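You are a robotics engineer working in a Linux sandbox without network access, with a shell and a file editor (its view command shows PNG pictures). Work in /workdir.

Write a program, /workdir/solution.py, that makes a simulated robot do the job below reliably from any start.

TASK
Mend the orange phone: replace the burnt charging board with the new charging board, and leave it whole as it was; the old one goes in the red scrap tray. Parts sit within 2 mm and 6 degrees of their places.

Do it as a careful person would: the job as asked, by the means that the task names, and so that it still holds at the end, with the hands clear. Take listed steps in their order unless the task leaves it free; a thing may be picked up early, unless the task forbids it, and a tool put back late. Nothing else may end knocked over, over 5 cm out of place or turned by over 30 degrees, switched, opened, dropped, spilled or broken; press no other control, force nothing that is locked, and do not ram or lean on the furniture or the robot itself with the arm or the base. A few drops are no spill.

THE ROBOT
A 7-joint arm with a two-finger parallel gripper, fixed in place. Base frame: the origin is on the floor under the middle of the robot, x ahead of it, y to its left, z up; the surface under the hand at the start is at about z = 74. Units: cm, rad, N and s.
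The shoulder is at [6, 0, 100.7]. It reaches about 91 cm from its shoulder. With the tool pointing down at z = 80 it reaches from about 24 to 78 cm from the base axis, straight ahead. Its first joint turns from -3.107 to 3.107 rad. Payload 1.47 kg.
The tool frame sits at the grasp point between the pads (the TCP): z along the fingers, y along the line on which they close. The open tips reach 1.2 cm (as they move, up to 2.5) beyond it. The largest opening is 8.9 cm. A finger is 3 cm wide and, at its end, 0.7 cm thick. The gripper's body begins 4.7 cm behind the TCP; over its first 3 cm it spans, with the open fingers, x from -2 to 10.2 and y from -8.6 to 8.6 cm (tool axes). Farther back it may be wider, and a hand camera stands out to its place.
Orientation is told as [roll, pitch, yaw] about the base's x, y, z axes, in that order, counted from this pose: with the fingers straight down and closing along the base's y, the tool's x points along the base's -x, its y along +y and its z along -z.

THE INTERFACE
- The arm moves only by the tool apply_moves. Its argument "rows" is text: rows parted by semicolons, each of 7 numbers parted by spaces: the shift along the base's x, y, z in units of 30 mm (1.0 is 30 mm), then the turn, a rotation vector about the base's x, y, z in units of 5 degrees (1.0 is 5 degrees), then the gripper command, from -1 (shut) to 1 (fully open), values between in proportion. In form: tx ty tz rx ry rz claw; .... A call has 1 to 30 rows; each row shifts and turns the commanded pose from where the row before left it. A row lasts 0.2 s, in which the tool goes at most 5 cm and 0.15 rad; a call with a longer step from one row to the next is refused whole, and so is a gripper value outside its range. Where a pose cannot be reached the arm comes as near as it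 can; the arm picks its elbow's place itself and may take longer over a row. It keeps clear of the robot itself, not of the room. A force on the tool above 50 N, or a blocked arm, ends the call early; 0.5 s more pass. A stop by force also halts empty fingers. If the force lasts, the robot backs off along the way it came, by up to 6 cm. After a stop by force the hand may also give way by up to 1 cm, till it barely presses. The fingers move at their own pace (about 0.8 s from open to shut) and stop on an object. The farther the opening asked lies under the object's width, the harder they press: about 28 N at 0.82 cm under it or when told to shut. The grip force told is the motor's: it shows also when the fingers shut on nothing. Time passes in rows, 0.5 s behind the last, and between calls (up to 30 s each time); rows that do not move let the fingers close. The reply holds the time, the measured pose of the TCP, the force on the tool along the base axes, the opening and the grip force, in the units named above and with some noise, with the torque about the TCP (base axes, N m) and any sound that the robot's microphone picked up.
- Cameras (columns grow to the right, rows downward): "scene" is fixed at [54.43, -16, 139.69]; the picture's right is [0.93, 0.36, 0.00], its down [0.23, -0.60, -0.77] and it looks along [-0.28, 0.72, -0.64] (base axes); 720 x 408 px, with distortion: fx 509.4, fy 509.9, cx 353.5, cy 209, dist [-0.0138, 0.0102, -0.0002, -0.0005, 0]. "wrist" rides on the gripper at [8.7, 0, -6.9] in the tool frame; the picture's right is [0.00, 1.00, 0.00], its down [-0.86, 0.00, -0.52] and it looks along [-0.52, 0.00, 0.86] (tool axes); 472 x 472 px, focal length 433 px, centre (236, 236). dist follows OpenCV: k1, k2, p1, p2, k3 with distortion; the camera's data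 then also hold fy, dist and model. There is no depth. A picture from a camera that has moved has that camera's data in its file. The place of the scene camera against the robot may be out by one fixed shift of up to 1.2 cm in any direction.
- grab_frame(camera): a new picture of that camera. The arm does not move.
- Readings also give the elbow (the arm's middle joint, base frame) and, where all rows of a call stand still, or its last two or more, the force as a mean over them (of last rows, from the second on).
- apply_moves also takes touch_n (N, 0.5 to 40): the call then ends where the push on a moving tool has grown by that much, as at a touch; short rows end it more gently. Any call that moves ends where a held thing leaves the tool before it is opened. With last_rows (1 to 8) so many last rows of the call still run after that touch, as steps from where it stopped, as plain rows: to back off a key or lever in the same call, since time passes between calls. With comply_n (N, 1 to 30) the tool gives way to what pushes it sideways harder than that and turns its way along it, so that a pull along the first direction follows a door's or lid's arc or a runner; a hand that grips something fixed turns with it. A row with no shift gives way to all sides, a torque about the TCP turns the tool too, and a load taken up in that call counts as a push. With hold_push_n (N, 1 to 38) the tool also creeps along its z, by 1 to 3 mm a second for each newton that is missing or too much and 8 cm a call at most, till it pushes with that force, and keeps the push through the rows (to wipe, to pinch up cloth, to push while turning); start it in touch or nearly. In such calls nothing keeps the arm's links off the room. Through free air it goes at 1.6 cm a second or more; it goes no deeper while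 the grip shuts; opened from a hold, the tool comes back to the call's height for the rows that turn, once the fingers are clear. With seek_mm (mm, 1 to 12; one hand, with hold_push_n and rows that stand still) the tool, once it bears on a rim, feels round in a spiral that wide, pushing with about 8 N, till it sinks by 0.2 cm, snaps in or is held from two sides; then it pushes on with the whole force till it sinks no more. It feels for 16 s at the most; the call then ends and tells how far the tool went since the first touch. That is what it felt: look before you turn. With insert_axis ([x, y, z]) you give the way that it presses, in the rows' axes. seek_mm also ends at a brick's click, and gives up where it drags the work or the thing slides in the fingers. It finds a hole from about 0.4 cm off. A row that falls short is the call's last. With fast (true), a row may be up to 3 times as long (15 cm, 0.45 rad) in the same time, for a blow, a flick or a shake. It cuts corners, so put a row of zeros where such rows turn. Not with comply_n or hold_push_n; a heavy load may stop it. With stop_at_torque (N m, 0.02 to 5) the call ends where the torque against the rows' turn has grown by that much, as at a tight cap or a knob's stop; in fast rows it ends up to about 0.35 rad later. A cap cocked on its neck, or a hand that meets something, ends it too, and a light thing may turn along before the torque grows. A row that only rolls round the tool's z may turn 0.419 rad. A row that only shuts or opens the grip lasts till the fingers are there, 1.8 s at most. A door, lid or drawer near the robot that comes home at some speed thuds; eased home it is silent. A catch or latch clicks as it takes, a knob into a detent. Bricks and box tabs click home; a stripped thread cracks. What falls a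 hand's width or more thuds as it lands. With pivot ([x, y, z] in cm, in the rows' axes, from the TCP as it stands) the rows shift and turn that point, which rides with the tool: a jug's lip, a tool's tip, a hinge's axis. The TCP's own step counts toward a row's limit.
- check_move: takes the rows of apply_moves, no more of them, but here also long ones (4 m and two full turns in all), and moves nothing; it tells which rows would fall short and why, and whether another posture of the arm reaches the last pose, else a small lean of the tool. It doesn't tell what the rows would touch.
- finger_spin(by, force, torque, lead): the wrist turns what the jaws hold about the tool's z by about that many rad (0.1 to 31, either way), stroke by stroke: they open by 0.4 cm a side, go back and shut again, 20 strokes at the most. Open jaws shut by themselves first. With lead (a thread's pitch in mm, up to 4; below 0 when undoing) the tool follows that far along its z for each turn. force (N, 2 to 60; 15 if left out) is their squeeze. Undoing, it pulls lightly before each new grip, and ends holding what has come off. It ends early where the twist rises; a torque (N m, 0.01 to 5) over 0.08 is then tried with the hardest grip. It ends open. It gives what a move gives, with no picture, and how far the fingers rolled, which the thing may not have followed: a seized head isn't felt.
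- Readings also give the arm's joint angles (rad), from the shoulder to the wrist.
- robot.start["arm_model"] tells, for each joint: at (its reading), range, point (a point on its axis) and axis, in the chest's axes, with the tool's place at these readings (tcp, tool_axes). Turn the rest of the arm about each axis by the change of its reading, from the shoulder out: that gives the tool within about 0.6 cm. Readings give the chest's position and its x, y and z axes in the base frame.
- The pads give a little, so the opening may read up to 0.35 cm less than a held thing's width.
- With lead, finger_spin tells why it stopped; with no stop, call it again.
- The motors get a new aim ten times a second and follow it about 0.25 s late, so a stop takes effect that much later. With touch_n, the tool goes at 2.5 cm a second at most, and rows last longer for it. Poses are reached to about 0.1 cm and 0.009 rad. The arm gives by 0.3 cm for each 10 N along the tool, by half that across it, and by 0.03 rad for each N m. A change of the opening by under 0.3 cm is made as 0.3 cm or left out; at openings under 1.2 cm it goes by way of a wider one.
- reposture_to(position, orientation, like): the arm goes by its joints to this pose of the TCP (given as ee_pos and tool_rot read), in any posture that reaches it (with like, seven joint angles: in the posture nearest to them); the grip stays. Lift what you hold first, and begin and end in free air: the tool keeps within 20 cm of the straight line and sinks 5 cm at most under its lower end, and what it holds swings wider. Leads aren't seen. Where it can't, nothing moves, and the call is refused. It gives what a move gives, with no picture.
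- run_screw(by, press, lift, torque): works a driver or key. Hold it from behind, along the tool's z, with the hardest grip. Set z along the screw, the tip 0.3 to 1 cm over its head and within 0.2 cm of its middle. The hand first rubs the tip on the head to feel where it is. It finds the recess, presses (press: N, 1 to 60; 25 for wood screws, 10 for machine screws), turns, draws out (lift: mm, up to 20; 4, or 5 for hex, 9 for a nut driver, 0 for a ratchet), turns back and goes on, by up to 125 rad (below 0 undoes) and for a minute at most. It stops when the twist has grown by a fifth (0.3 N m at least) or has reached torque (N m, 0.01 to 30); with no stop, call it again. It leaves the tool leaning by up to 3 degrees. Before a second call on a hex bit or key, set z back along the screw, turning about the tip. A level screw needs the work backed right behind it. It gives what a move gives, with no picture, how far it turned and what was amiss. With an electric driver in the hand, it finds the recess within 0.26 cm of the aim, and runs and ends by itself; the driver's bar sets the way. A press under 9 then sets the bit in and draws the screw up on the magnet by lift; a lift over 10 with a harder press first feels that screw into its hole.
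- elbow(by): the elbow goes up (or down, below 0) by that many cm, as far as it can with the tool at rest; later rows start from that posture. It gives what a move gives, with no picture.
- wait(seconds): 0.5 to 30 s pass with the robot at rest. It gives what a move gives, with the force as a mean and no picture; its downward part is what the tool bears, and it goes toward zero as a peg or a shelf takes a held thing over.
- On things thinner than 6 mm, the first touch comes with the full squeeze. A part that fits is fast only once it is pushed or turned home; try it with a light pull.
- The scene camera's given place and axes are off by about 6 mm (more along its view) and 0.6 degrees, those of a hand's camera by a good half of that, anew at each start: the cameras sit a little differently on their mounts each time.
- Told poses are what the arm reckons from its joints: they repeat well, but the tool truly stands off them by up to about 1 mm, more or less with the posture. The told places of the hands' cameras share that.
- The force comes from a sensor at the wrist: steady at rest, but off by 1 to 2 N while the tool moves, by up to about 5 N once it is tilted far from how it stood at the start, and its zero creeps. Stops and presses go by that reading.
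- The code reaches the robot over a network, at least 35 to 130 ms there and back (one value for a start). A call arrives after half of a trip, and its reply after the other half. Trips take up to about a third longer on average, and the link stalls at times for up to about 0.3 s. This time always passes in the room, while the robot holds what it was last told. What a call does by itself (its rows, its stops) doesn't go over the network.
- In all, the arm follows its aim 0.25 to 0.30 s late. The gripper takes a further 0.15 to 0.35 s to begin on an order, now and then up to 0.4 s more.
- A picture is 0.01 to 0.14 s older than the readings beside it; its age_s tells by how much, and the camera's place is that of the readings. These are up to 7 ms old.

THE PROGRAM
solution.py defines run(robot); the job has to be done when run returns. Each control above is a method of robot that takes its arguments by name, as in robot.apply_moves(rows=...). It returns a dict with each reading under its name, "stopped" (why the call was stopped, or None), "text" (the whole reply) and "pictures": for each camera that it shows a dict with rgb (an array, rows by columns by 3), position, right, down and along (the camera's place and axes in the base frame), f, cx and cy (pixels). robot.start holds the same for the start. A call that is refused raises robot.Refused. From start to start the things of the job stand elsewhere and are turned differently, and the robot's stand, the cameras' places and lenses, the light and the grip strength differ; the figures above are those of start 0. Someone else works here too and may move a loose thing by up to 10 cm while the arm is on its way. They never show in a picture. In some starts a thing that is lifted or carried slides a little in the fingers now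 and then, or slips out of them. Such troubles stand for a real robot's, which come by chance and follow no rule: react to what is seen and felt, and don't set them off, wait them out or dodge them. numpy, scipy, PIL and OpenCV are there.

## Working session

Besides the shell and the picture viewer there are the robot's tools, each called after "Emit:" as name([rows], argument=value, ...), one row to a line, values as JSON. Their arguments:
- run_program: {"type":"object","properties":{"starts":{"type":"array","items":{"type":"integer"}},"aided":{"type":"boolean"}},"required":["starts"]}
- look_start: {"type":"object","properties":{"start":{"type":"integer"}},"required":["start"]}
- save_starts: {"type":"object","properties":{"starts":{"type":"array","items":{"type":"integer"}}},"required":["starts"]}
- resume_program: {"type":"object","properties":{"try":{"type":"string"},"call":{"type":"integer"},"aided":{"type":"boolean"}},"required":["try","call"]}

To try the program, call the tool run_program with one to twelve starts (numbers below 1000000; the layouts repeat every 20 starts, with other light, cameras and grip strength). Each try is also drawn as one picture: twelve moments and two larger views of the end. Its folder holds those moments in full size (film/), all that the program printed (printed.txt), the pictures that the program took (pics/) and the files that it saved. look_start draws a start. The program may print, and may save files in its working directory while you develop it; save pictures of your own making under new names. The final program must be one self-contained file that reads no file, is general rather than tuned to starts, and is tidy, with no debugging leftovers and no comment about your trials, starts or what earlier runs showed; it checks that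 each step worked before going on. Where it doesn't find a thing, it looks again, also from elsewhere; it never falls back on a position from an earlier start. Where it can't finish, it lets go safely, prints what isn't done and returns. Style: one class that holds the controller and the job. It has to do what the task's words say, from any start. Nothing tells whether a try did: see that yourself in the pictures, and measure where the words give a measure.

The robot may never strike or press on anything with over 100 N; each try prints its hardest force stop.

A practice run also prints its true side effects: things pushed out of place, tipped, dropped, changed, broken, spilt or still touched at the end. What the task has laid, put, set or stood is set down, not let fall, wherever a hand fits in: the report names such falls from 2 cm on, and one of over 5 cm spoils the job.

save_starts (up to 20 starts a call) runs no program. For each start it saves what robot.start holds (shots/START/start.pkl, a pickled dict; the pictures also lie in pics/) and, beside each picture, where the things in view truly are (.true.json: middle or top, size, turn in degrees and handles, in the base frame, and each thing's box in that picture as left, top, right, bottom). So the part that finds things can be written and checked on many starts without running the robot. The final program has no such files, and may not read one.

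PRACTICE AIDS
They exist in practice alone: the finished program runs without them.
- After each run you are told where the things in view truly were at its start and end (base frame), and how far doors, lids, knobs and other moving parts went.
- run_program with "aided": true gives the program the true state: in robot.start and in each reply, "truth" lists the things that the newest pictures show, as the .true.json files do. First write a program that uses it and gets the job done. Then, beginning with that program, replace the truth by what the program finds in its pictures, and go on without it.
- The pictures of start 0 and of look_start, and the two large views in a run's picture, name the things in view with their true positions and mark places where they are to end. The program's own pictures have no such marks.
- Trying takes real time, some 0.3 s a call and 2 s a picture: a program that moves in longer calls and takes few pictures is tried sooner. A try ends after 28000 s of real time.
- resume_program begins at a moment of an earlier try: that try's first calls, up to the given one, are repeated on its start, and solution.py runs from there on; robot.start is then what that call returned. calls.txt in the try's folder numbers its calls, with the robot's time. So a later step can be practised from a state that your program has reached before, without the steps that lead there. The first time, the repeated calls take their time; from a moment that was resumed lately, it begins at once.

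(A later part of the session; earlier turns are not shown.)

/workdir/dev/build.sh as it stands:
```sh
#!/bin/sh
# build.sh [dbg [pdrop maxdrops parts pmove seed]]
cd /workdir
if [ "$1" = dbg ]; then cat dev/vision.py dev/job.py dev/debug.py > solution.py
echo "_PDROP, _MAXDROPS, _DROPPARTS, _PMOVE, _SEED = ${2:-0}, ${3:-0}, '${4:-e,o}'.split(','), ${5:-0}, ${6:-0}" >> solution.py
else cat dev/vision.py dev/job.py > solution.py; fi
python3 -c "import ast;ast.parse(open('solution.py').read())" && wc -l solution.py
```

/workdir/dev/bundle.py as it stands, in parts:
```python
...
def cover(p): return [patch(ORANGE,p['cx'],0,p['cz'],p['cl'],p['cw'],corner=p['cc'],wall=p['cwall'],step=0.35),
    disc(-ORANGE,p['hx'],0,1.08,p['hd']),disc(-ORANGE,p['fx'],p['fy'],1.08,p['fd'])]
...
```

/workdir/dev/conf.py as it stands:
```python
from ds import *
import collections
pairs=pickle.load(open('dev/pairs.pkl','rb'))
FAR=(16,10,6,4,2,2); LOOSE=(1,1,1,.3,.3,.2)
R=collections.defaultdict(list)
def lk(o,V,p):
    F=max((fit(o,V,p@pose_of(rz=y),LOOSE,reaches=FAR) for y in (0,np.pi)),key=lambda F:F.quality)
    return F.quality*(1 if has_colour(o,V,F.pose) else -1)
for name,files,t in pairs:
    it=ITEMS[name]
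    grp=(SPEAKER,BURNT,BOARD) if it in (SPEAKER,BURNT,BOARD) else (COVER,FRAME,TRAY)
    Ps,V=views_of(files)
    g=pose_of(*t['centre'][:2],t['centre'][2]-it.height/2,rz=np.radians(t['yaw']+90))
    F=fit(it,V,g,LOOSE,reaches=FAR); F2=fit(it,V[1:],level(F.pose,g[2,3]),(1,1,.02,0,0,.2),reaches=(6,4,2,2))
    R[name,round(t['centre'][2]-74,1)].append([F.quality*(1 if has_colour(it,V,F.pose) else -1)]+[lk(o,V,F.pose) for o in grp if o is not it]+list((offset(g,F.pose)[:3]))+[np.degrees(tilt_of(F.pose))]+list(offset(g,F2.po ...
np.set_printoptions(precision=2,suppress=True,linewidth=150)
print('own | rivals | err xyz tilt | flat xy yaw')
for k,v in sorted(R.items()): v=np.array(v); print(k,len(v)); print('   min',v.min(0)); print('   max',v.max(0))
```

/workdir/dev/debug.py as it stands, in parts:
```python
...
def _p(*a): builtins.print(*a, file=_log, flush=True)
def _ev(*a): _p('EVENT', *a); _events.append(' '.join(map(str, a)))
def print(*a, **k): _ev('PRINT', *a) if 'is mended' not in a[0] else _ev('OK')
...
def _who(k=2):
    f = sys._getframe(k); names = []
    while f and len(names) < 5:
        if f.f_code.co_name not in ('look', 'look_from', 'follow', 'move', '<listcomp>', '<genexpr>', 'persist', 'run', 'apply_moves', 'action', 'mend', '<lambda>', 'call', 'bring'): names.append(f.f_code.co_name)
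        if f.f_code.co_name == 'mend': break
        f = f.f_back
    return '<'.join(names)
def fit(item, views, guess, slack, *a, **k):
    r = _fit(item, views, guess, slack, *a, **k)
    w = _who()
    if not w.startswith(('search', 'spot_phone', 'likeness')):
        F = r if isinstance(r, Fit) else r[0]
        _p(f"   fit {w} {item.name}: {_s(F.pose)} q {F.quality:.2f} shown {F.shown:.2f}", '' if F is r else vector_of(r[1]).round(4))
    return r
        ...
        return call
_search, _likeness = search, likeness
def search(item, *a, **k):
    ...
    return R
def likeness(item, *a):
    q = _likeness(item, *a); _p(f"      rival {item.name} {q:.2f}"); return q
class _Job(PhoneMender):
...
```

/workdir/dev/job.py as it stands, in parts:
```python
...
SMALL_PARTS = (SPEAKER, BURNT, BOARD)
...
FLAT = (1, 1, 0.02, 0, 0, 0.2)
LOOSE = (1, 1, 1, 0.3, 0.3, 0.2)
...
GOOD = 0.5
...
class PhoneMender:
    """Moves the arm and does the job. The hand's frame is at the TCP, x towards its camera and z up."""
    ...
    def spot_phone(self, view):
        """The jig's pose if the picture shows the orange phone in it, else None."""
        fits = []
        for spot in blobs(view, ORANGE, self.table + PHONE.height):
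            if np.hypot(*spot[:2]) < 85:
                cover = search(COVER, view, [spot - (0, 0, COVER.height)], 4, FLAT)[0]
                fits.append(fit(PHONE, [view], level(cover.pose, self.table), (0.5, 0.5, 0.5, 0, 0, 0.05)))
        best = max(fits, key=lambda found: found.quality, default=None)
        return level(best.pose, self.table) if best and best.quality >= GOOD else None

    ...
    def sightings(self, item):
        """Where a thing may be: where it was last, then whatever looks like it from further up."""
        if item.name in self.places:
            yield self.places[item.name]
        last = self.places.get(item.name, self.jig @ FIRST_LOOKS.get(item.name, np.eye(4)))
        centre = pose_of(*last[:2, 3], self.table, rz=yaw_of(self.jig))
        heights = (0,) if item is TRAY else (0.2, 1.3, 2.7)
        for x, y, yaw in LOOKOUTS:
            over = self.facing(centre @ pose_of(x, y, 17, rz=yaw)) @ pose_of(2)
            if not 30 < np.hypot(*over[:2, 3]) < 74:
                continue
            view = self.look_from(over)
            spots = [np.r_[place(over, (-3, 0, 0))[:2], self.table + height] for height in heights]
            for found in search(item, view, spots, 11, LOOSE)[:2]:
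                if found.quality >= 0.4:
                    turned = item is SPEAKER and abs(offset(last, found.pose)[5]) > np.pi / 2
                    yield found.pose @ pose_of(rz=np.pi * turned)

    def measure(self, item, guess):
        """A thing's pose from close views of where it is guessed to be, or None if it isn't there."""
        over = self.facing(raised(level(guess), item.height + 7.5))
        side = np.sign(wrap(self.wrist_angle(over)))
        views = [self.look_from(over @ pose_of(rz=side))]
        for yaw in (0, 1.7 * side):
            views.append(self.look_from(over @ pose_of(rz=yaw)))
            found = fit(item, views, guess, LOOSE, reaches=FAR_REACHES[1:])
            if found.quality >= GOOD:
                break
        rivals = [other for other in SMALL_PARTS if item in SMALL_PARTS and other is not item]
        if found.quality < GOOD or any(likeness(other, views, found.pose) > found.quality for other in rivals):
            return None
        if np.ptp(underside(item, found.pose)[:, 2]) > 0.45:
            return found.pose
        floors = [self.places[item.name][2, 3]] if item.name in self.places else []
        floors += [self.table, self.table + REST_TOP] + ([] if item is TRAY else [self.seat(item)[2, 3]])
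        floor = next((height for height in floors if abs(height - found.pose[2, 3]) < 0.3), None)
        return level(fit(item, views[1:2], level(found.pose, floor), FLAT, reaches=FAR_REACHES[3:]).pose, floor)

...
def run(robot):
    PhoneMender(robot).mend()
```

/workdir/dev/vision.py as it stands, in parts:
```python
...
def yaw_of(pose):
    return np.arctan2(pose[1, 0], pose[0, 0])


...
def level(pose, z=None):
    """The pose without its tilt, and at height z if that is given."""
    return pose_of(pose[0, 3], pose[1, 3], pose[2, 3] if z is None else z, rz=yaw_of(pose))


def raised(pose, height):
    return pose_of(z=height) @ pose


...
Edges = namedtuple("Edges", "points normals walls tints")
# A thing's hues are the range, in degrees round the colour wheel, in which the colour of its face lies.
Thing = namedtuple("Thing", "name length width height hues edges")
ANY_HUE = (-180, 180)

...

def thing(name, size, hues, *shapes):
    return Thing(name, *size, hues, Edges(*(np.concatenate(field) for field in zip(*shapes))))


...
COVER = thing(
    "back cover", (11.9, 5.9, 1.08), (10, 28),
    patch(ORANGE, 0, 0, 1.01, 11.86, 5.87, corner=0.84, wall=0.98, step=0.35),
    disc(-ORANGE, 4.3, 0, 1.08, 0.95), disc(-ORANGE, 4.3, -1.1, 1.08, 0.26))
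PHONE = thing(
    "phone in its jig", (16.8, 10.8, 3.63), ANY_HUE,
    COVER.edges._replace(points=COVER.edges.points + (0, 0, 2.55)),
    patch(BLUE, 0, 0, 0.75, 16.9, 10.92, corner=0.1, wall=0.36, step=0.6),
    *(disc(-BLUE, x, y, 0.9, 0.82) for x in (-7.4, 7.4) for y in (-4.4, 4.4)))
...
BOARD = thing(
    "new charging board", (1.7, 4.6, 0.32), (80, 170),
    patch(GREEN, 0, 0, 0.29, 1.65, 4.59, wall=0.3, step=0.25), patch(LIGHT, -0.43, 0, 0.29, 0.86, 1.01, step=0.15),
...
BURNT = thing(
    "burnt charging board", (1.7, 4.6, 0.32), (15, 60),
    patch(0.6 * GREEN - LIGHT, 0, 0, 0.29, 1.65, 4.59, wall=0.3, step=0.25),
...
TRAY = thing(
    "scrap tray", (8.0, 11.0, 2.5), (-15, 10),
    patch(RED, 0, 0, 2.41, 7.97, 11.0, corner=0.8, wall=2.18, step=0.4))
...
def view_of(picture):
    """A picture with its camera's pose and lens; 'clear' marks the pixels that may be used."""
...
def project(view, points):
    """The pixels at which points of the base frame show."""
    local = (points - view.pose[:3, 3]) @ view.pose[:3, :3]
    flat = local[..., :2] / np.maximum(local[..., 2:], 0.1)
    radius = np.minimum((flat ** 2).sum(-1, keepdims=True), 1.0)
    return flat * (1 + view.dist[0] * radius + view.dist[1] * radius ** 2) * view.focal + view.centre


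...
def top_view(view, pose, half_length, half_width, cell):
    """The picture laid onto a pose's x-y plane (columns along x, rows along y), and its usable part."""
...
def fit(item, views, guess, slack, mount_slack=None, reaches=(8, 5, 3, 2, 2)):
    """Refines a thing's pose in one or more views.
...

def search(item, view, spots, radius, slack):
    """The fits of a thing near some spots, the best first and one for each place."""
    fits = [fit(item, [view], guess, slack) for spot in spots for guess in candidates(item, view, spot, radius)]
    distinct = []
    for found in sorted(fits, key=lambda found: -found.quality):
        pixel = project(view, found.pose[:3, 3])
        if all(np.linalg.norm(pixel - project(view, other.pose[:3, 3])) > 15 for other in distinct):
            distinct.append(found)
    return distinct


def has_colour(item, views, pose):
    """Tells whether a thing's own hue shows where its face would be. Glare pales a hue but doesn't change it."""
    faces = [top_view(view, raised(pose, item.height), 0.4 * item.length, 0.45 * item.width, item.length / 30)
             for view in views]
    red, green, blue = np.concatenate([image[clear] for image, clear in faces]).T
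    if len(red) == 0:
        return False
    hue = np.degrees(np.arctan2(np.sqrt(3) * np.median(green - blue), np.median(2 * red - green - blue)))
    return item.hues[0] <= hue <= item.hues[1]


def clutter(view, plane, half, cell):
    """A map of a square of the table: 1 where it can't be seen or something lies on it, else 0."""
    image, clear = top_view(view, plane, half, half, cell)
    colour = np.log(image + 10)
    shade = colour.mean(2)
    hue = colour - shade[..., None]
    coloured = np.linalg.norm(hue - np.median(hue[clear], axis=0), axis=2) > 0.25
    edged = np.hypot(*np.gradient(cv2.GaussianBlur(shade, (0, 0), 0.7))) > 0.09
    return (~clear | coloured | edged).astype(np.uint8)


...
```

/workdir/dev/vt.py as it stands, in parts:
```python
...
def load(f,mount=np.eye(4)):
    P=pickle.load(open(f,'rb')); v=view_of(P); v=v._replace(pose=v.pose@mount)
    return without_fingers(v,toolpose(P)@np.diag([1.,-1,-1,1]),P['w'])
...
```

```bash
cd /workdir && python3 - <<'EOF'
s=open('dev/vision.py').read()
s=s.replace('''# A thing's hues are the range, in degrees round the colour wheel, in which the colour of its face lies.
Thing = namedtuple("Thing", "name length width height hues edges")
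ANY_HUE = (-180, 180)''','''Thing = namedtuple("Thing", "name length width height colour edges")
# The colour of a thing's face: a range of hues, in degrees from red, and the least strength.
Colour = namedtuple("Colour", "first_hue last_hue strength")
ANY_COLOUR = Colour(-180, 180, 0)''')
s=s.replace("ANY_HUE","ANY_COLOUR").replace("(10, 28),","Colour(10, 28, 0.3),").replace("(80, 170),","Colour(80, 170, 0.1),").replace("(15, 60),","Colour(15, 60, 0.05),").replace("(-15, 10),","Colour(-15, 10, 0.2),")
s=s.replace("def thing(name, size, hues, *shapes):\n    return Thing(name, *size, hues,","def thing(name, size, colour, *shapes):\n    return Thing(name, *size, colour,")
a=s.index('def has_colour'); b=s.index('def clutter')
hc='''def has_colour(item, views, pose):
    """Tells whether a thing's own colour shows where its face would be."""
    faces = [top_view(view, raised(pose, item.height), 0.4 * item.length, 0.45 * item.width, item.length / 30)
             for view in views]
    red, green, blue = np.concatenate([image[clear] for image, clear in faces]).T
    if len(red) == 0:
        return False
    colour = complex(np.median(2 * red - green - blue), np.sqrt(3) * np.median(green - blue))
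    return (item.colour.first_hue <= np.angle(colour, deg=True) <= item.colour.last_hue
            and abs(colour) >= item.colour.strength * np.median(red + green + blue))


'''
s=s[:a]+s[b:]
s=s.replace("def search(item",hc+"def search(item")
s=s.replace('''        if all(np.linalg.norm(pixel - project(view, other.pose[:3, 3])) > 15 for other in distinct):
            distinct.append(found)''','''        apart = all(np.linalg.norm(pixel - project(view, other.pose[:3, 3])) > 15 for other in distinct)
        if apart and has_colour(item, [view], found.pose):
            distinct.append(found)''')
open('dev/vision.py','w').write(s)

s=open('dev/job.py').read()
s=s.replace('''                cover = search(COVER, view, [spot - (0, 0, COVER.height)], 4, FLAT)[0]
                fits.append(fit(PHONE, [view], level(cover.pose, self.table), (0.5, 0.5, 0.5, 0, 0, 0.05)))''','''                for cover in search(COVER, view, [spot - (0, 0, COVER.height)], 4, FLAT)[:1]:
                    fits.append(fit(PHONE, [view], level(cover.pose, self.table), (0.5, 0.5, 0.5, 0, 0, 0.05)))''')
s=s.replace('''        heights = (0,) if item is TRAY else (0.2, 1.3, 2.7)
''','''        heights, slack = ((0,), FLAT) if item is TRAY else ((0.2, 1.3, 2.7), LOOSE)
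''').replace("search(item, view, spots, 11, LOOSE)[:2]","search(item, view, spots, 11, slack)[:2]")
s=s.replace('''        rivals = [other for other in SMALL_PARTS if item in SMALL_PARTS and other is not item]
        if found.quality < GOOD or any(likeness(other, views, found.pose) > found.quality for other in rivals):
            return None
''','''        if found.quality < GOOD or not has_colour(item, views, found.pose):
            return None
''')
open('dev/job.py','w').write(s)
s=open('dev/debug.py').read()
s=s.replace("_search, _likeness = search, likeness","_search, _has_colour = search, has_colour")
s=s.replace('''def likeness(item, *a):
    q = _likeness(item, *a); _p(f"      rival {item.name} {q:.2f}"); return q''','''def has_colour(item, *a):
    q = _has_colour(item, *a)
    if not q and _who().startswith('measure'): _ev('WRONG COLOUR', item.name)
    return q''').replace(", 'likeness')",")")
open('dev/debug.py','w').write(s)
EOF
python3 dev/conf.py | grep -A2 -E "frame"; cat > dev/e20.py <<'EOF'
from ds import *
import importlib.util, subprocess
subprocess.run('cat dev/vision.py dev/job.py > /tmp/sol.py',shell=True); sys.path.insert(0,'/tmp'); import sol, json
class R: pass
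for k in range(20):
    S=pickle.load(open(f'shots/{k}/start.pkl','rb')); r=R(); r.start=S
    j=sol.PhoneMender(r); t=time.time(); P=j.spot_phone(sol.view_of(S['pictures']['scene']))
    T=json.load(open(glob.glob(f'shots/{k}/**/*scene*.true.json',recursive=True)[0]))
    T=T if isinstance(T,list) else T.get('things',T)
    c=[t for t in T if 'cover' in t['name']]
    print(k,None if P is None else (P[:2,3].round(1),round(np.degrees(yaw_of(P)))),[(x['centre'][:2],x['yaw']+90) for x in c],'%.1fs'%(time.time()-t))
EOF
python3 dev/e20.py
```

```text
('inner frame', 0.5) 12
   min [ 0.88 -0.04 -0.07 -0.16 -0.13 -0.11  0.04 -0.15 -0.11 -0.43]
   max [ 0.92 -0.   -0.   -0.06  0.01 -0.05  0.16 -0.04  0.01  0.49]
('inner frame', 3.0) 9
   min [ 0.85 -0.52 -0.13 -0.14 -0.09 -0.07  0.05 -0.13 -0.08 -0.2 ]
   max [ 0.9  -0.44 -0.   -0.03  0.01 -0.01  0.31 -0.02  0.04  0.39]
0 (array([39.8, 39.2]), 44) [([41.0, 39.6], 45.0)] 0.8s
1 (array([46.4,  4.1]), 0) [([47.0, 4.0], 0.0)] 0.8s
2 (array([38.7, 43.1]), 45) [([37.5, 43.1], 45.0)] 0.8s
3 (array([30.3, 43.1]), 45) [([30.4, 43.1], 45.0)] 0.8s
4 (array([35. , 38.5]), 45) [([33.9, 39.6], 45.0)] 0.7s
5 (array([41.5, 31.5]), 44) [([41.0, 32.5], 45.0)] 0.8s
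6 (array([46.9,  9.4]), 0) [([47.0, 9.0], 0.0)] 0.9s
7 (array([47. , 14.2]), 0) [([47.0, 14.0], 0.0)] 0.8s
8 (array([41.9, 32.8]), 45) [([41.0, 32.5], 45.0)] 0.8s
9 (array([33.5, 47.2]), 45) [([33.9, 46.7], 45.0)] 0.8s
10 (array([30.8, 40.3]), 45) [([33.9, 39.6], 45.0)] 0.8s
11 (array([41.2, 33.4]), 45) [([41.0, 32.5], 45.0)] 0.8s
12 (array([47.9,  3.7]), 0) [([47.0, 4.0], 0.0)] 0.8s
13 (array([30.7, 44.5]), 46) [([30.4, 43.1], 45.0)] 0.8s
14 (array([34.7, 39.3]), 45) [([33.9, 39.6], 45.0)] 0.8s
15 (array([37.3, 35. ]), 45) [([37.5, 36.1], 45.0)] 0.8s
16 (array([46.7,  4.1]), 0) [([47.0, 4.0], 0.0)] 0.8s
17 (array([41.4, 47.3]), 45) [([41.0, 46.7], 45.0)] 0.6s
18 (array([34.2, 38.9]), 45) [([33.9, 39.6], 45.0)] 0.8s
19 (array([25.9, 46.8]), 45) [([26.9, 46.7], 45.0)] 0.8s
```

```bash
cd /workdir && dev/build.sh dbg
```

```text
1021 solution.py
```

Emit:
run_program(starts=[14,15,16,17,18,19], aided=true)

```text
start 14: the program ran to its end; ended at 973 s after 594 calls; force stops 0; side effects: none; picture: runs/022_start14/film.png
truly, at the start (base frame, cm): new charging board middle [43.3, 30.8, 75.3], turned 57.0 degrees; orange back cover middle [33.9, 39.6, 77.1], turned -45.0 degrees; mend scrap top [18.0, 61.9, 74.4], turned -42.0 degrees; red scrap tray middle [18.0, 61.9, 75.2], turned -42.0 degrees; phone leaflet middle [46.5, 58.2, 87.3], turned -48.0 degrees; ribbed parts rest middle [48.4, 27.6, 74.5], turned -33.0 degrees
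truly, at the end (base frame, cm): inner frame middle [33.9, 39.6, 77.0], turned -45.0 degrees; orange back cover middle [33.9, 39.6, 77.1], turned -45.0 degrees; phone leaflet middle [46.5, 58.2, 87.3], turned -48.0 degrees; ribbed parts rest middle [48.4, 27.6, 74.5], turned -33.0 degrees
105 GRASP back cover turn 0 shift 0.0 lean 0 BLOCKED
109 MOVED orange back cover ([16.8, 38.7, 74.5], -45.0, 0) -> ([19.5, 44.7, 74.5], -44.0, 0)
128 GRASP back cover turn 0 shift 3.6 lean 0 ok
131 STOP travel<set_down back cover [26.6, 28.74, 80.72] stopped in row 9: the held thing left th
145 TILTED back cover 22 [-7.9  0.8  2.2]
153 GRASP back cover turn -4 shift 0.0 lean 15 ok
178 MOVED orange back cover ([25.2, 46.8, 74.5], -48.0, 0) -> ([24.9, 47.2, 74.5], -48.0, 0)
326 STOP travel<set_down<lay_in_tray burnt charging board [20.12, 57.53, 80.66] stopped in row 21: the held thing left t
346 GRASP burnt charging board turn 0 shift 0.0 lean 0 BLOCKED
360 GRASP burnt charging board turn 90 shift 0.0 lean 0 BLOCKED
377 GRASP burnt charging board turn 0 shift 1.0 lean 0 BLOCKED
391 GRASP burnt charging board turn 0 shift -1.0 lean 0 BLOCKED
409 GRASP burnt charging board turn 90 shift 1.7 lean 0 ok
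OK
END babababababababababaILbububuNLIba tries 25 felt [-0.02, 0.05, 0.04, 0.05, 0.05]

start 15: the program ran to its end; ended at 411 s after 279 calls; force stops 0; side effects: none; picture: runs/022_start15/film.png
truly, at the start (base frame, cm): new charging board middle [46.5, 22.1, 75.3], turned 80.0 degrees; orange back cover middle [37.5, 36.1, 77.1], turned -45.0 degrees; mend scrap top [21.6, 58.3, 74.4], turned -42.0 degrees; red scrap tray middle [21.6, 58.3, 75.2], turned -42.0 degrees; phone leaflet middle [51.8, 52.8, 87.3], turned -41.0 degrees; ribbed parts rest middle [52.4, 21.0, 74.5], turned -10.0 degrees
truly, at the end (base frame, cm): inner frame middle [37.5, 36.1, 77.0], turned -45.0 degrees; orange back cover middle [37.5, 36.1, 77.1], turned -45.0 degrees; burnt charging board middle [21.5, 58.0, 74.6], turned 137.0 degrees; mend scrap top [21.6, 58.4, 74.4], turned -42.0 degrees; phone leaflet middle [51.8, 52.8, 87.3], turned -41.0 degrees; ribbed parts rest middle [52.4, 21.0, 74.5], turned -10.0 degrees; red scrap tray middle [21.6, 58.4, 75.2], turned -42.0 degrees
OK
END baILbuNLIba tries 8 felt [-0.02, 0.03, 0.0, 0.01, 0.02]

start 16: the program ran to its end; ended at 410 s after 261 calls; force stops 0; side effects: none; picture: runs/022_start16/film.png
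truly, at the start (base frame, cm): new charging board middle [38.3, -9.9, 75.3], turned 0.0 degrees; inner frame middle [47.0, 4.0, 77.0], turned -90.0 degrees; orange back cover middle [47.0, 4.0, 77.1], turned -90.0 degrees; mend scrap top [51.5, 31.0, 74.4], turned -87.0 degrees; ribbed parts rest middle [38.2, -15.9, 74.5], turned -90.0 degrees; phone leaflet middle [71.8, 12.9, 87.3], turned -91.0 degrees
truly, at the end (base frame, cm): inner frame middle [47.0, 4.0, 77.0], turned -90.0 degrees; orange back cover middle [47.0, 4.0, 77.1], turned -90.0 degrees; burnt charging board middle [51.5, 31.0, 74.6], turned 93.0 degrees; mend scrap top [51.5, 31.0, 74.4], turned -87.0 degrees; phone leaflet middle [71.8, 12.9, 87.3], turned -91.0 degrees; ribbed parts rest middle [38.2, -15.9, 74.5], turned -90.0 degrees; red scrap tray middle [51.5, 31.0, 75.2], turned -87.0 degrees
74 STOP travel<set_down<lay_aside loudspeaker [35.52, 4.01, 80.84] stopped in row 4: the held thing left th
OK
END baILbuNLIba tries 8 felt [0.0, 0.01, 0.0, 0.01, 0.0]

start 17: the program ran to its end; ended at 426 s after 273 calls; force stops 0; side effects: none; picture: runs/022_start17/film.png
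truly, at the start (base frame, cm): new charging board middle [50.3, 32.1, 75.3], turned 82.0 degrees; inner frame middle [41.0, 46.7, 77.0], turned -45.0 degrees; orange back cover middle [41.0, 46.7, 77.1], turned -45.0 degrees; ribbed parts rest middle [56.3, 31.2, 74.5], turned -8.0 degrees; phone leaflet middle [59.4, 59.4, 87.3], turned -39.0 degrees
truly, at the end (base frame, cm): inner frame middle [41.0, 46.7, 77.0], turned -45.0 degrees; orange back cover middle [41.0, 46.7, 77.1], turned -45.0 degrees; burnt charging board middle [25.2, 69.0, 74.6], turned 138.0 degrees; mend scrap top [25.1, 69.0, 74.4], turned -42.0 degrees; phone leaflet middle [59.4, 59.4, 87.3], turned -39.0 degrees; ribbed parts rest middle [56.3, 31.2, 74.5], turned -8.0 degrees; red scrap tray middle [25.1, 69.0, 75.2], turned -42.0 degrees
OK
END baILbuNLIba tries 8 felt [-0.04, 0.03, 0.01, -0.01, -0.01]

start 18: the program ran to its end; ended at 427 s after 287 calls; force stops 0; side effects: none; picture: runs/022_start18/film.png
truly, at the start (base frame, cm): new charging board middle [32.0, 25.4, 75.3], turned 54.0 degrees; orange back cover middle [33.9, 39.6, 77.1], turned -45.0 degrees; mend scrap top [18.0, 61.9, 74.4], turned -42.0 degrees; red scrap tray middle [18.0, 61.9, 75.2], turned -42.0 degrees
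truly, at the end (base frame, cm): inner frame middle [33.9, 39.6, 77.0], turned -45.0 degrees; orange back cover middle [33.9, 39.6, 77.1], turned -45.0 degrees; burnt charging board middle [18.2, 61.8, 74.6], turned 137.0 degrees; mend scrap top [18.1, 61.9, 74.4], turned -42.0 degrees; ribbed parts rest middle [36.8, 21.8, 74.5], turned -36.0 degrees; phone leaflet middle [41.9, 62.4, 87.3], turned -40.0 degrees; red scrap tray middle [18.1, 61.9, 75.2], turned -42.0 degrees
OK
END baILbuNLIba tries 8 felt [0.01, 0.03, 0.01, 0.02, -0.02]

start 19: the program ran to its end; ended at 412 s after 268 calls; force stops 0; side effects: none; picture: runs/022_start19/film.png
truly, at the start (base frame, cm): new charging board middle [27.9, 30.8, 75.3], turned 70.0 degrees; orange back cover middle [26.9, 46.7, 77.1], turned -45.0 degrees; mend scrap top [10.9, 68.9, 74.4], turned -42.0 degrees; ribbed parts rest middle [33.6, 28.7, 74.5], turned -20.0 degrees; phone leaflet middle [48.5, 53.4, 87.3], turned -47.0 degrees
truly, at the end (base frame, cm): inner frame middle [26.9, 46.7, 77.0], turned -45.0 degrees; orange back cover middle [26.9, 46.7, 77.1], turned -45.0 degrees; burnt charging board middle [11.1, 69.0, 74.6], turned 138.0 degrees; mend scrap top [10.9, 69.0, 74.4], turned -42.0 degrees; phone leaflet middle [48.5, 53.4, 87.3], turned -47.0 degrees; ribbed parts rest middle [33.6, 28.7, 74.5], turned -20.0 degrees; red scrap tray middle [10.9, 69.0, 75.2], turned -42.0 degrees
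76 STOP descend<set_down<lay_aside loudspeaker [18.94, 38.82, 78.56] stopped in row 8: the held thing left th
OK
END baILbuNLIba tries 8 felt [-0.02, 0.05, 0.0, 0.02, 0.02]
```

```bash
cd /workdir && grep -n -E "fit |search|LOCATED|EVENT|FELT|TRUE orange|TOUCH" runs/022_start14/log.txt | cut -c1-190 | head -90
```

```text
2:        TRUE orange back cover [33.9, 39.6, 77.1] -45.0 0 [76.6, 77.6]
21:15 t26 feel_top<feel_top<measure_jig<survey [33.82, 39.29, 80.02] tip 77.61 F [-0.3, -0.1, 0.7] w 3.88 ff 0.0 q7 0.2  TOUCH
22:   FELT phone in its jig -0.02
23:   fit measure_jig<survey phone in its jig: [33.94 39.52 73.98] yaw 44.7 tilt 0.0 q 0.93 shown 0.92 [-0.0684  0.0197 -0.314  -0.0014 -0.0012 -0.0011]
29:   fit measure<locate<locate back cover: [33.95 39.56 76.58] yaw 44.8 tilt 0.2 q 0.95 shown 1.00 
30:   fit measure<locate<locate back cover: [33.94 39.53 76.54] yaw 44.8 tilt 0.0 q 0.90 shown 1.00 
31:   LOCATED back cover rel [0.01 0.01 2.55] [33.94 39.53 76.53] yaw 44.8 tilt 0.0 err [ 0.04 -0.07 -0.03] dyaw -0.2 true tilt 0
43:33 t54 descend<set_down<lay_aside [25.03, 46.96, 76.51] tip 74.40 F [0.1, 0.0, 0.9] w 5.92 ff 24.4 q7 0.5  TOUCH
49:        TRUE orange back cover [25.1, 47.0, 74.5] -45.0 0 [74.0, 75.1]
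52:   fit measure<locate<locate back cover: [25.15 46.97 73.97] yaw 44.5 tilt 0.2 q 0.94 shown 1.00 
53:   fit measure<locate<locate back cover: [25.15 46.99 74.19] yaw 44.7 tilt 0.0 q 0.74 shown 1.00 
54:   LOCATED back cover rel [-1.   11.5   0.22] [25.15 46.99 74.20] yaw 44.7 tilt 0.0 err [ 0.05 -0.01  0.24] dyaw -0.3 true tilt 0
66:53 t88 descend<set_down<lay_aside [15.65, 37.32, 76.5] tip 74.39 F [-0.1, 0.3, 0.3] w 5.92 ff 24.6 q7 0.6  TOUCH
71:        TRUE orange back cover [15.7, 37.4, 74.5] -45.0 0 [74.0, 75.1]
74:   fit measure<locate<locate back cover: [15.68 37.29 73.99] yaw 44.3 tilt 0.2 q 0.95 shown 1.00 
75:   fit measure<locate<locate back cover: [15.70 37.33 74.19] yaw 44.1 tilt 0.0 q 0.69 shown 1.00 
76:   LOCATED back cover rel [-14.52  11.26   0.22] [15.70 37.33 74.20] yaw 44.1 tilt 0.0 err [-0.   -0.07  0.24] dyaw -0.9 true tilt 0
88:72 t122 descend<set_down<lay_aside [14.74, 48.68, 76.49] tip 74.39 F [0.0, 0.0, 0.2] w 5.96 ff 24.9 q7 0.7  TOUCH
93:        TRUE orange back cover [14.7, 48.7, 74.5] -45.0 0 [74.0, 75.1]
96:   fit measure<locate<locate back cover: [14.70 48.63 73.99] yaw 44.7 tilt 0.2 q 0.92 shown 1.00 
97:   fit measure<locate<locate back cover: [14.73 48.66 74.17] yaw 44.6 tilt 0.0 q 0.69 shown 1.00 
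98:   LOCATED back cover rel [-7.24 20.01  0.2 ] [14.73 48.66 74.18] yaw 44.6 tilt 0.0 err [ 0.03 -0.04  0.22] dyaw -0.4 true tilt 0
110:91 t155 descend<set_down<lay_aside [16.79, 38.7, 76.47] tip 74.36 F [-0.2, 0.3, 0.7] w 5.92 ff 24.8 q7 0.6  TOUCH
115:        TRUE orange back cover [16.8, 38.7, 74.5] -45.0 0 [74.0, 75.1]
118:   fit measure<locate<locate back cover: [16.81 38.64 73.99] yaw 44.6 tilt 0.2 q 0.94 shown 1.00 
119:   fit measure<locate<locate back cover: [16.84 38.65 74.17] yaw 44.8 tilt 0.0 q 0.82 shown 1.00 
120:   LOCATED back cover rel [-12.77  11.41   0.2 ] [16.84 38.65 74.18] yaw 44.8 tilt 0.0 err [ 0.04 -0.05  0.22] dyaw -0.2 true tilt 0
127:105 t177 descend<straddle<straddle [16.81, 38.61, 76.74] tip 75.03 F [-0.3, 0.1, 1.1] w 7.48 ff 0.1 q7 0.6  TOUCH
128:EVENT 105 GRASP back cover turn 0 shift 0.0 lean 0 BLOCKED
133:        TRUE orange back cover [19.5, 44.7, 74.5] -44.0 0 [74.0, 75.1]
134:EVENT 109 MOVED orange back cover ([16.8, 38.7, 74.5], -45.0, 0) -> ([19.5, 44.7, 74.5], -44.0, 0)
137:   fit measure<locate<locate back cover: [16.66 38.34 73.90] yaw 48.7 tilt 5.4 q 0.02 shown 1.00 
140:   fit measure<locate<locate back cover: [16.91 38.06 74.25] yaw 58.0 tilt 16.6 q 0.03 shown 1.00 
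143:   search back cover: [19.59 44.63 74.09] yaw 45.5 tilt 0.8 q 1.00 shown 0.54
144:   search back cover: [21.79 46.86 74.14] yaw 45.6 tilt 1.1 q 0.65 shown 0.40
145:   search back cover: [17.47 42.36 74.37] yaw 45.7 tilt 12.2 q 0.35 shown 1.00
150:   fit measure<locate<locate back cover: [19.49 44.65 73.96] yaw 45.7 tilt 0.2 q 0.93 shown 1.00 
151:   fit measure<locate<locate back cover: [19.54 44.68 74.17] yaw 45.6 tilt 0.0 q 0.66 shown 1.00 
152:   LOCATED back cover rel [-6.62 13.8   0.2 ] [19.54 44.68 74.18] yaw 45.6 tilt 0.0 err [ 0.04 -0.02  0.22] dyaw -0.4 true tilt 0
162:EVENT 128 GRASP back cover turn 0 shift 3.6 lean 0 ok
166:EVENT 131 STOP travel<set_down back cover [26.6, 28.74, 80.72] stopped in row 9: the held thing left th
171:        TRUE orange back cover [27.5, 34.5, 76.7] -41.0 22 [73.8, 79.5]
174:   fit measure<locate<locate back cover: [29.27 31.13 78.43] yaw 44.9 tilt 19.3 q 0.05 shown 1.00 
177:   fit measure<locate<locate back cover: [29.26 31.16 78.34] yaw 44.3 tilt 20.9 q 0.04 shown 1.00 
180:   search back cover: [27.74 34.47 76.24] yaw 52.4 tilt 21.8 q 1.00 shown 1.00
181:   search back cover: [25.85 32.43 74.43] yaw -127.4 tilt 15.9 q 0.44 shown 1.00
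182:   search back cover: [27.16 33.87 76.37] yaw -126.3 tilt 7.3 q 0.29 shown 1.00
187:   fit measure<locate<locate back cover: [27.76 34.47 76.19] yaw 52.5 tilt 21.7 q 0.99 shown 1.00 
188:   LOCATED back cover rel [-7.94  0.76  2.2 ] [27.76 34.47 76.19] yaw 52.5 tilt 21.7 err [ 0.06 -0.05 -0.01] dyaw 3.5 true tilt 22
189:EVENT 145 TILTED back cover 22 [-7.9  0.8  2.2]
197:EVENT 153 GRASP back cover turn -4 shift 0.0 lean 15 ok
202:158 t265 descend<set_down [25.09, 46.79, 78.01] tip 75.91 F [-0.2, 0.3, 0.8] w 5.96 ff 25.4 q7 0.6  TOUCH
207:        TRUE orange back cover [25.2, 46.8, 74.5] -48.0 0 [74.0, 75.1]
210:   fit measure<locate<locate back cover: [25.17 46.76 74.27] yaw 42.0 tilt 9.6 q 0.66 shown 1.00 
211:   LOCATED back cover rel [-1.16 11.32  0.28] [25.17 46.76 74.27] yaw 42.0 tilt 9.6 err [ 0.02 -0.11  0.3 ] dyaw -0.0 true tilt 0
225:        TRUE orange back cover [24.9, 47.2, 74.5] -48.0 0 [74.0, 75.1]
226:EVENT 178 MOVED orange back cover ([25.2, 46.8, 74.5], -48.0, 0) -> ([24.9, 47.2, 74.5], -48.0, 0)
229:   fit measure<locate<locate back cover: [24.90 47.14 73.99] yaw 41.6 tilt 0.2 q 0.92 shown 1.00 
230:   fit measure<locate<locate back cover: [24.95 47.12 74.26] yaw 41.9 tilt 0.0 q 0.65 shown 1.00 
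231:   LOCATED back cover rel [-1.05 11.72  0.28] [24.95 47.12 74.27] yaw 41.9 tilt 0.0 err [ 0.05 -0.08  0.31] dyaw -0.1 true tilt 0
243:194 t325 descend<set_down<lay_aside [15.49, 37.5, 76.44] tip 74.34 F [-0.4, 0.4, 0.8] w 5.96 ff 25.1 q7 0.7  TOUCH
248:        TRUE orange back cover [15.5, 37.5, 74.5] -46.0 0 [74.0, 75.1]
251:   fit measure<locate<locate back cover: [15.50 37.46 73.98] yaw 44.0 tilt 0.2 q 0.94 shown 1.00 
252:   fit measure<locate<locate back cover: [15.53 37.48 74.25] yaw 44.2 tilt 0.0 q 0.61 shown 1.00 
253:   LOCATED back cover rel [-14.53  11.49   0.27] [15.53 37.48 74.26] yaw 44.2 tilt 0.0 err [ 0.03 -0.02  0.3 ] dyaw 0.2 true tilt 0
265:214 t359 descend<set_down<lay_aside [25.2, 47.02, 76.57] tip 74.46 F [-0.1, 0.7, 0.5] w 5.92 ff 25.5 q7 0.6  TOUCH
270:        TRUE orange back cover [25.2, 47.0, 74.5] -45.0 0 [74.0, 75.1]
273:   fit measure<locate<locate back cover: [25.21 46.91 73.97] yaw 44.2 tilt 0.2 q 0.93 shown 1.00 
274:   fit measure<locate<locate back cover: [25.21 46.96 74.26] yaw 44.0 tilt 0.0 q 0.56 shown 1.00 
275:   LOCATED back cover rel [-0.98 11.43  0.28] [25.21 46.96 74.27] yaw 44.0 tilt 0.0 err [ 0.01 -0.04  0.31] dyaw -1.0 true tilt 0
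287:233 t392 descend<set_down<lay_aside [15.59, 37.45, 76.55] tip 74.44 F [-0.4, 0.6, 0.4] w 5.92 ff 24.6 q7 0.7  TOUCH
292:        TRUE orange back cover [15.6, 37.4, 74.5] -45.0 0 [74.0, 75.1]
295:   fit measure<locate<locate back cover: [15.58 37.36 73.98] yaw 44.3 tilt 0.3 q 0.92 shown 1.00 
296:   fit measure<locate<locate back cover: [15.59 37.42 74.26] yaw 44.0 tilt 0.0 q 0.54 shown 1.00 
297:   LOCATED back cover rel [-14.53  11.4    0.28] [15.59 37.42 74.27] yaw 44.0 tilt 0.0 err [-0.01  0.02  0.31] dyaw -1.0 true tilt 0
309:253 t427 descend<set_down<lay_aside [14.69, 48.65, 76.62] tip 74.52 F [-0.4, 0.4, 0.6] w 5.96 ff 25.0 q7 0.9  TOUCH
314:        TRUE orange back cover [14.7, 48.7, 74.5] -45.0 0 [74.0, 75.1]
317:   fit measure<locate<locate back cover: [14.76 48.59 73.98] yaw 44.6 tilt 0.2 q 0.93 shown 1.00 
318:   fit measure<locate<locate back cover: [14.77 48.56 73.98] yaw 44.6 tilt 0.0 q 0.99 shown 1.00 
319:   LOCATED back cover rel [-7.28 19.91  0.  ] [14.77 48.56 73.98] yaw 44.6 tilt 0.0 err [ 0.07 -0.14  0.02] dyaw -0.4 true tilt 0
324:   fit measure<locate<locate inner frame: [33.95 39.49 76.57] yaw 44.8 tilt 0.3 q 0.88 shown 1.00 
325:   fit measure<locate<locate inner frame: [33.86 39.49 76.53] yaw 44.9 tilt 0.0 q 0.96 shown 1.00 
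326:   LOCATED inner frame rel [-0.08  0.04  2.55] [33.86 39.49 76.53] yaw 44.9 tilt 0.0 err [-0.04 -0.11 -0.  ] dyaw -0.1 true tilt 0
338:276 t462 descend<set_down<lay_aside [25.39, 46.92, 76.37] tip 74.20 F [-0.2, 0.4, 1.3] w 5.6 ff 23.3 q7 0.6  TOUCH
349:   fit measure<locate<locate inner frame: [25.43 46.88 74.00] yaw 44.6 tilt 0.3 q 0.90 shown 1.00 
350:   fit measure<locate<locate inner frame: [25.39 46.89 74.04] yaw 44.7 tilt 0.0 q 0.93 shown 1.00 
351:   LOCATED inner frame rel [-0.91 11.26  0.07] [25.39 46.89 74.05] yaw 44.7 tilt 0.0 err [-0.11 -0.11  0.02] dyaw -0.3 true tilt 0
356:   fit measure<locate<locate loudspeaker: [30.68 36.25 76.96] yaw 44.7 tilt 2.1 q 0.81 shown 1.00 
357:   fit measure<locate<locate loudspeaker: [30.64 36.22 76.95] yaw 44.4 tilt 0.0 q 0.80 shown 1.00 
358:   LOCATED loudspeaker rel [-4.67 -0.02  2.97] [30.64 36.22 76.95] yaw 44.4 tilt 0.0 err [-0.06 -0.18 -0.07] dyaw -0.6 true tilt 0
```

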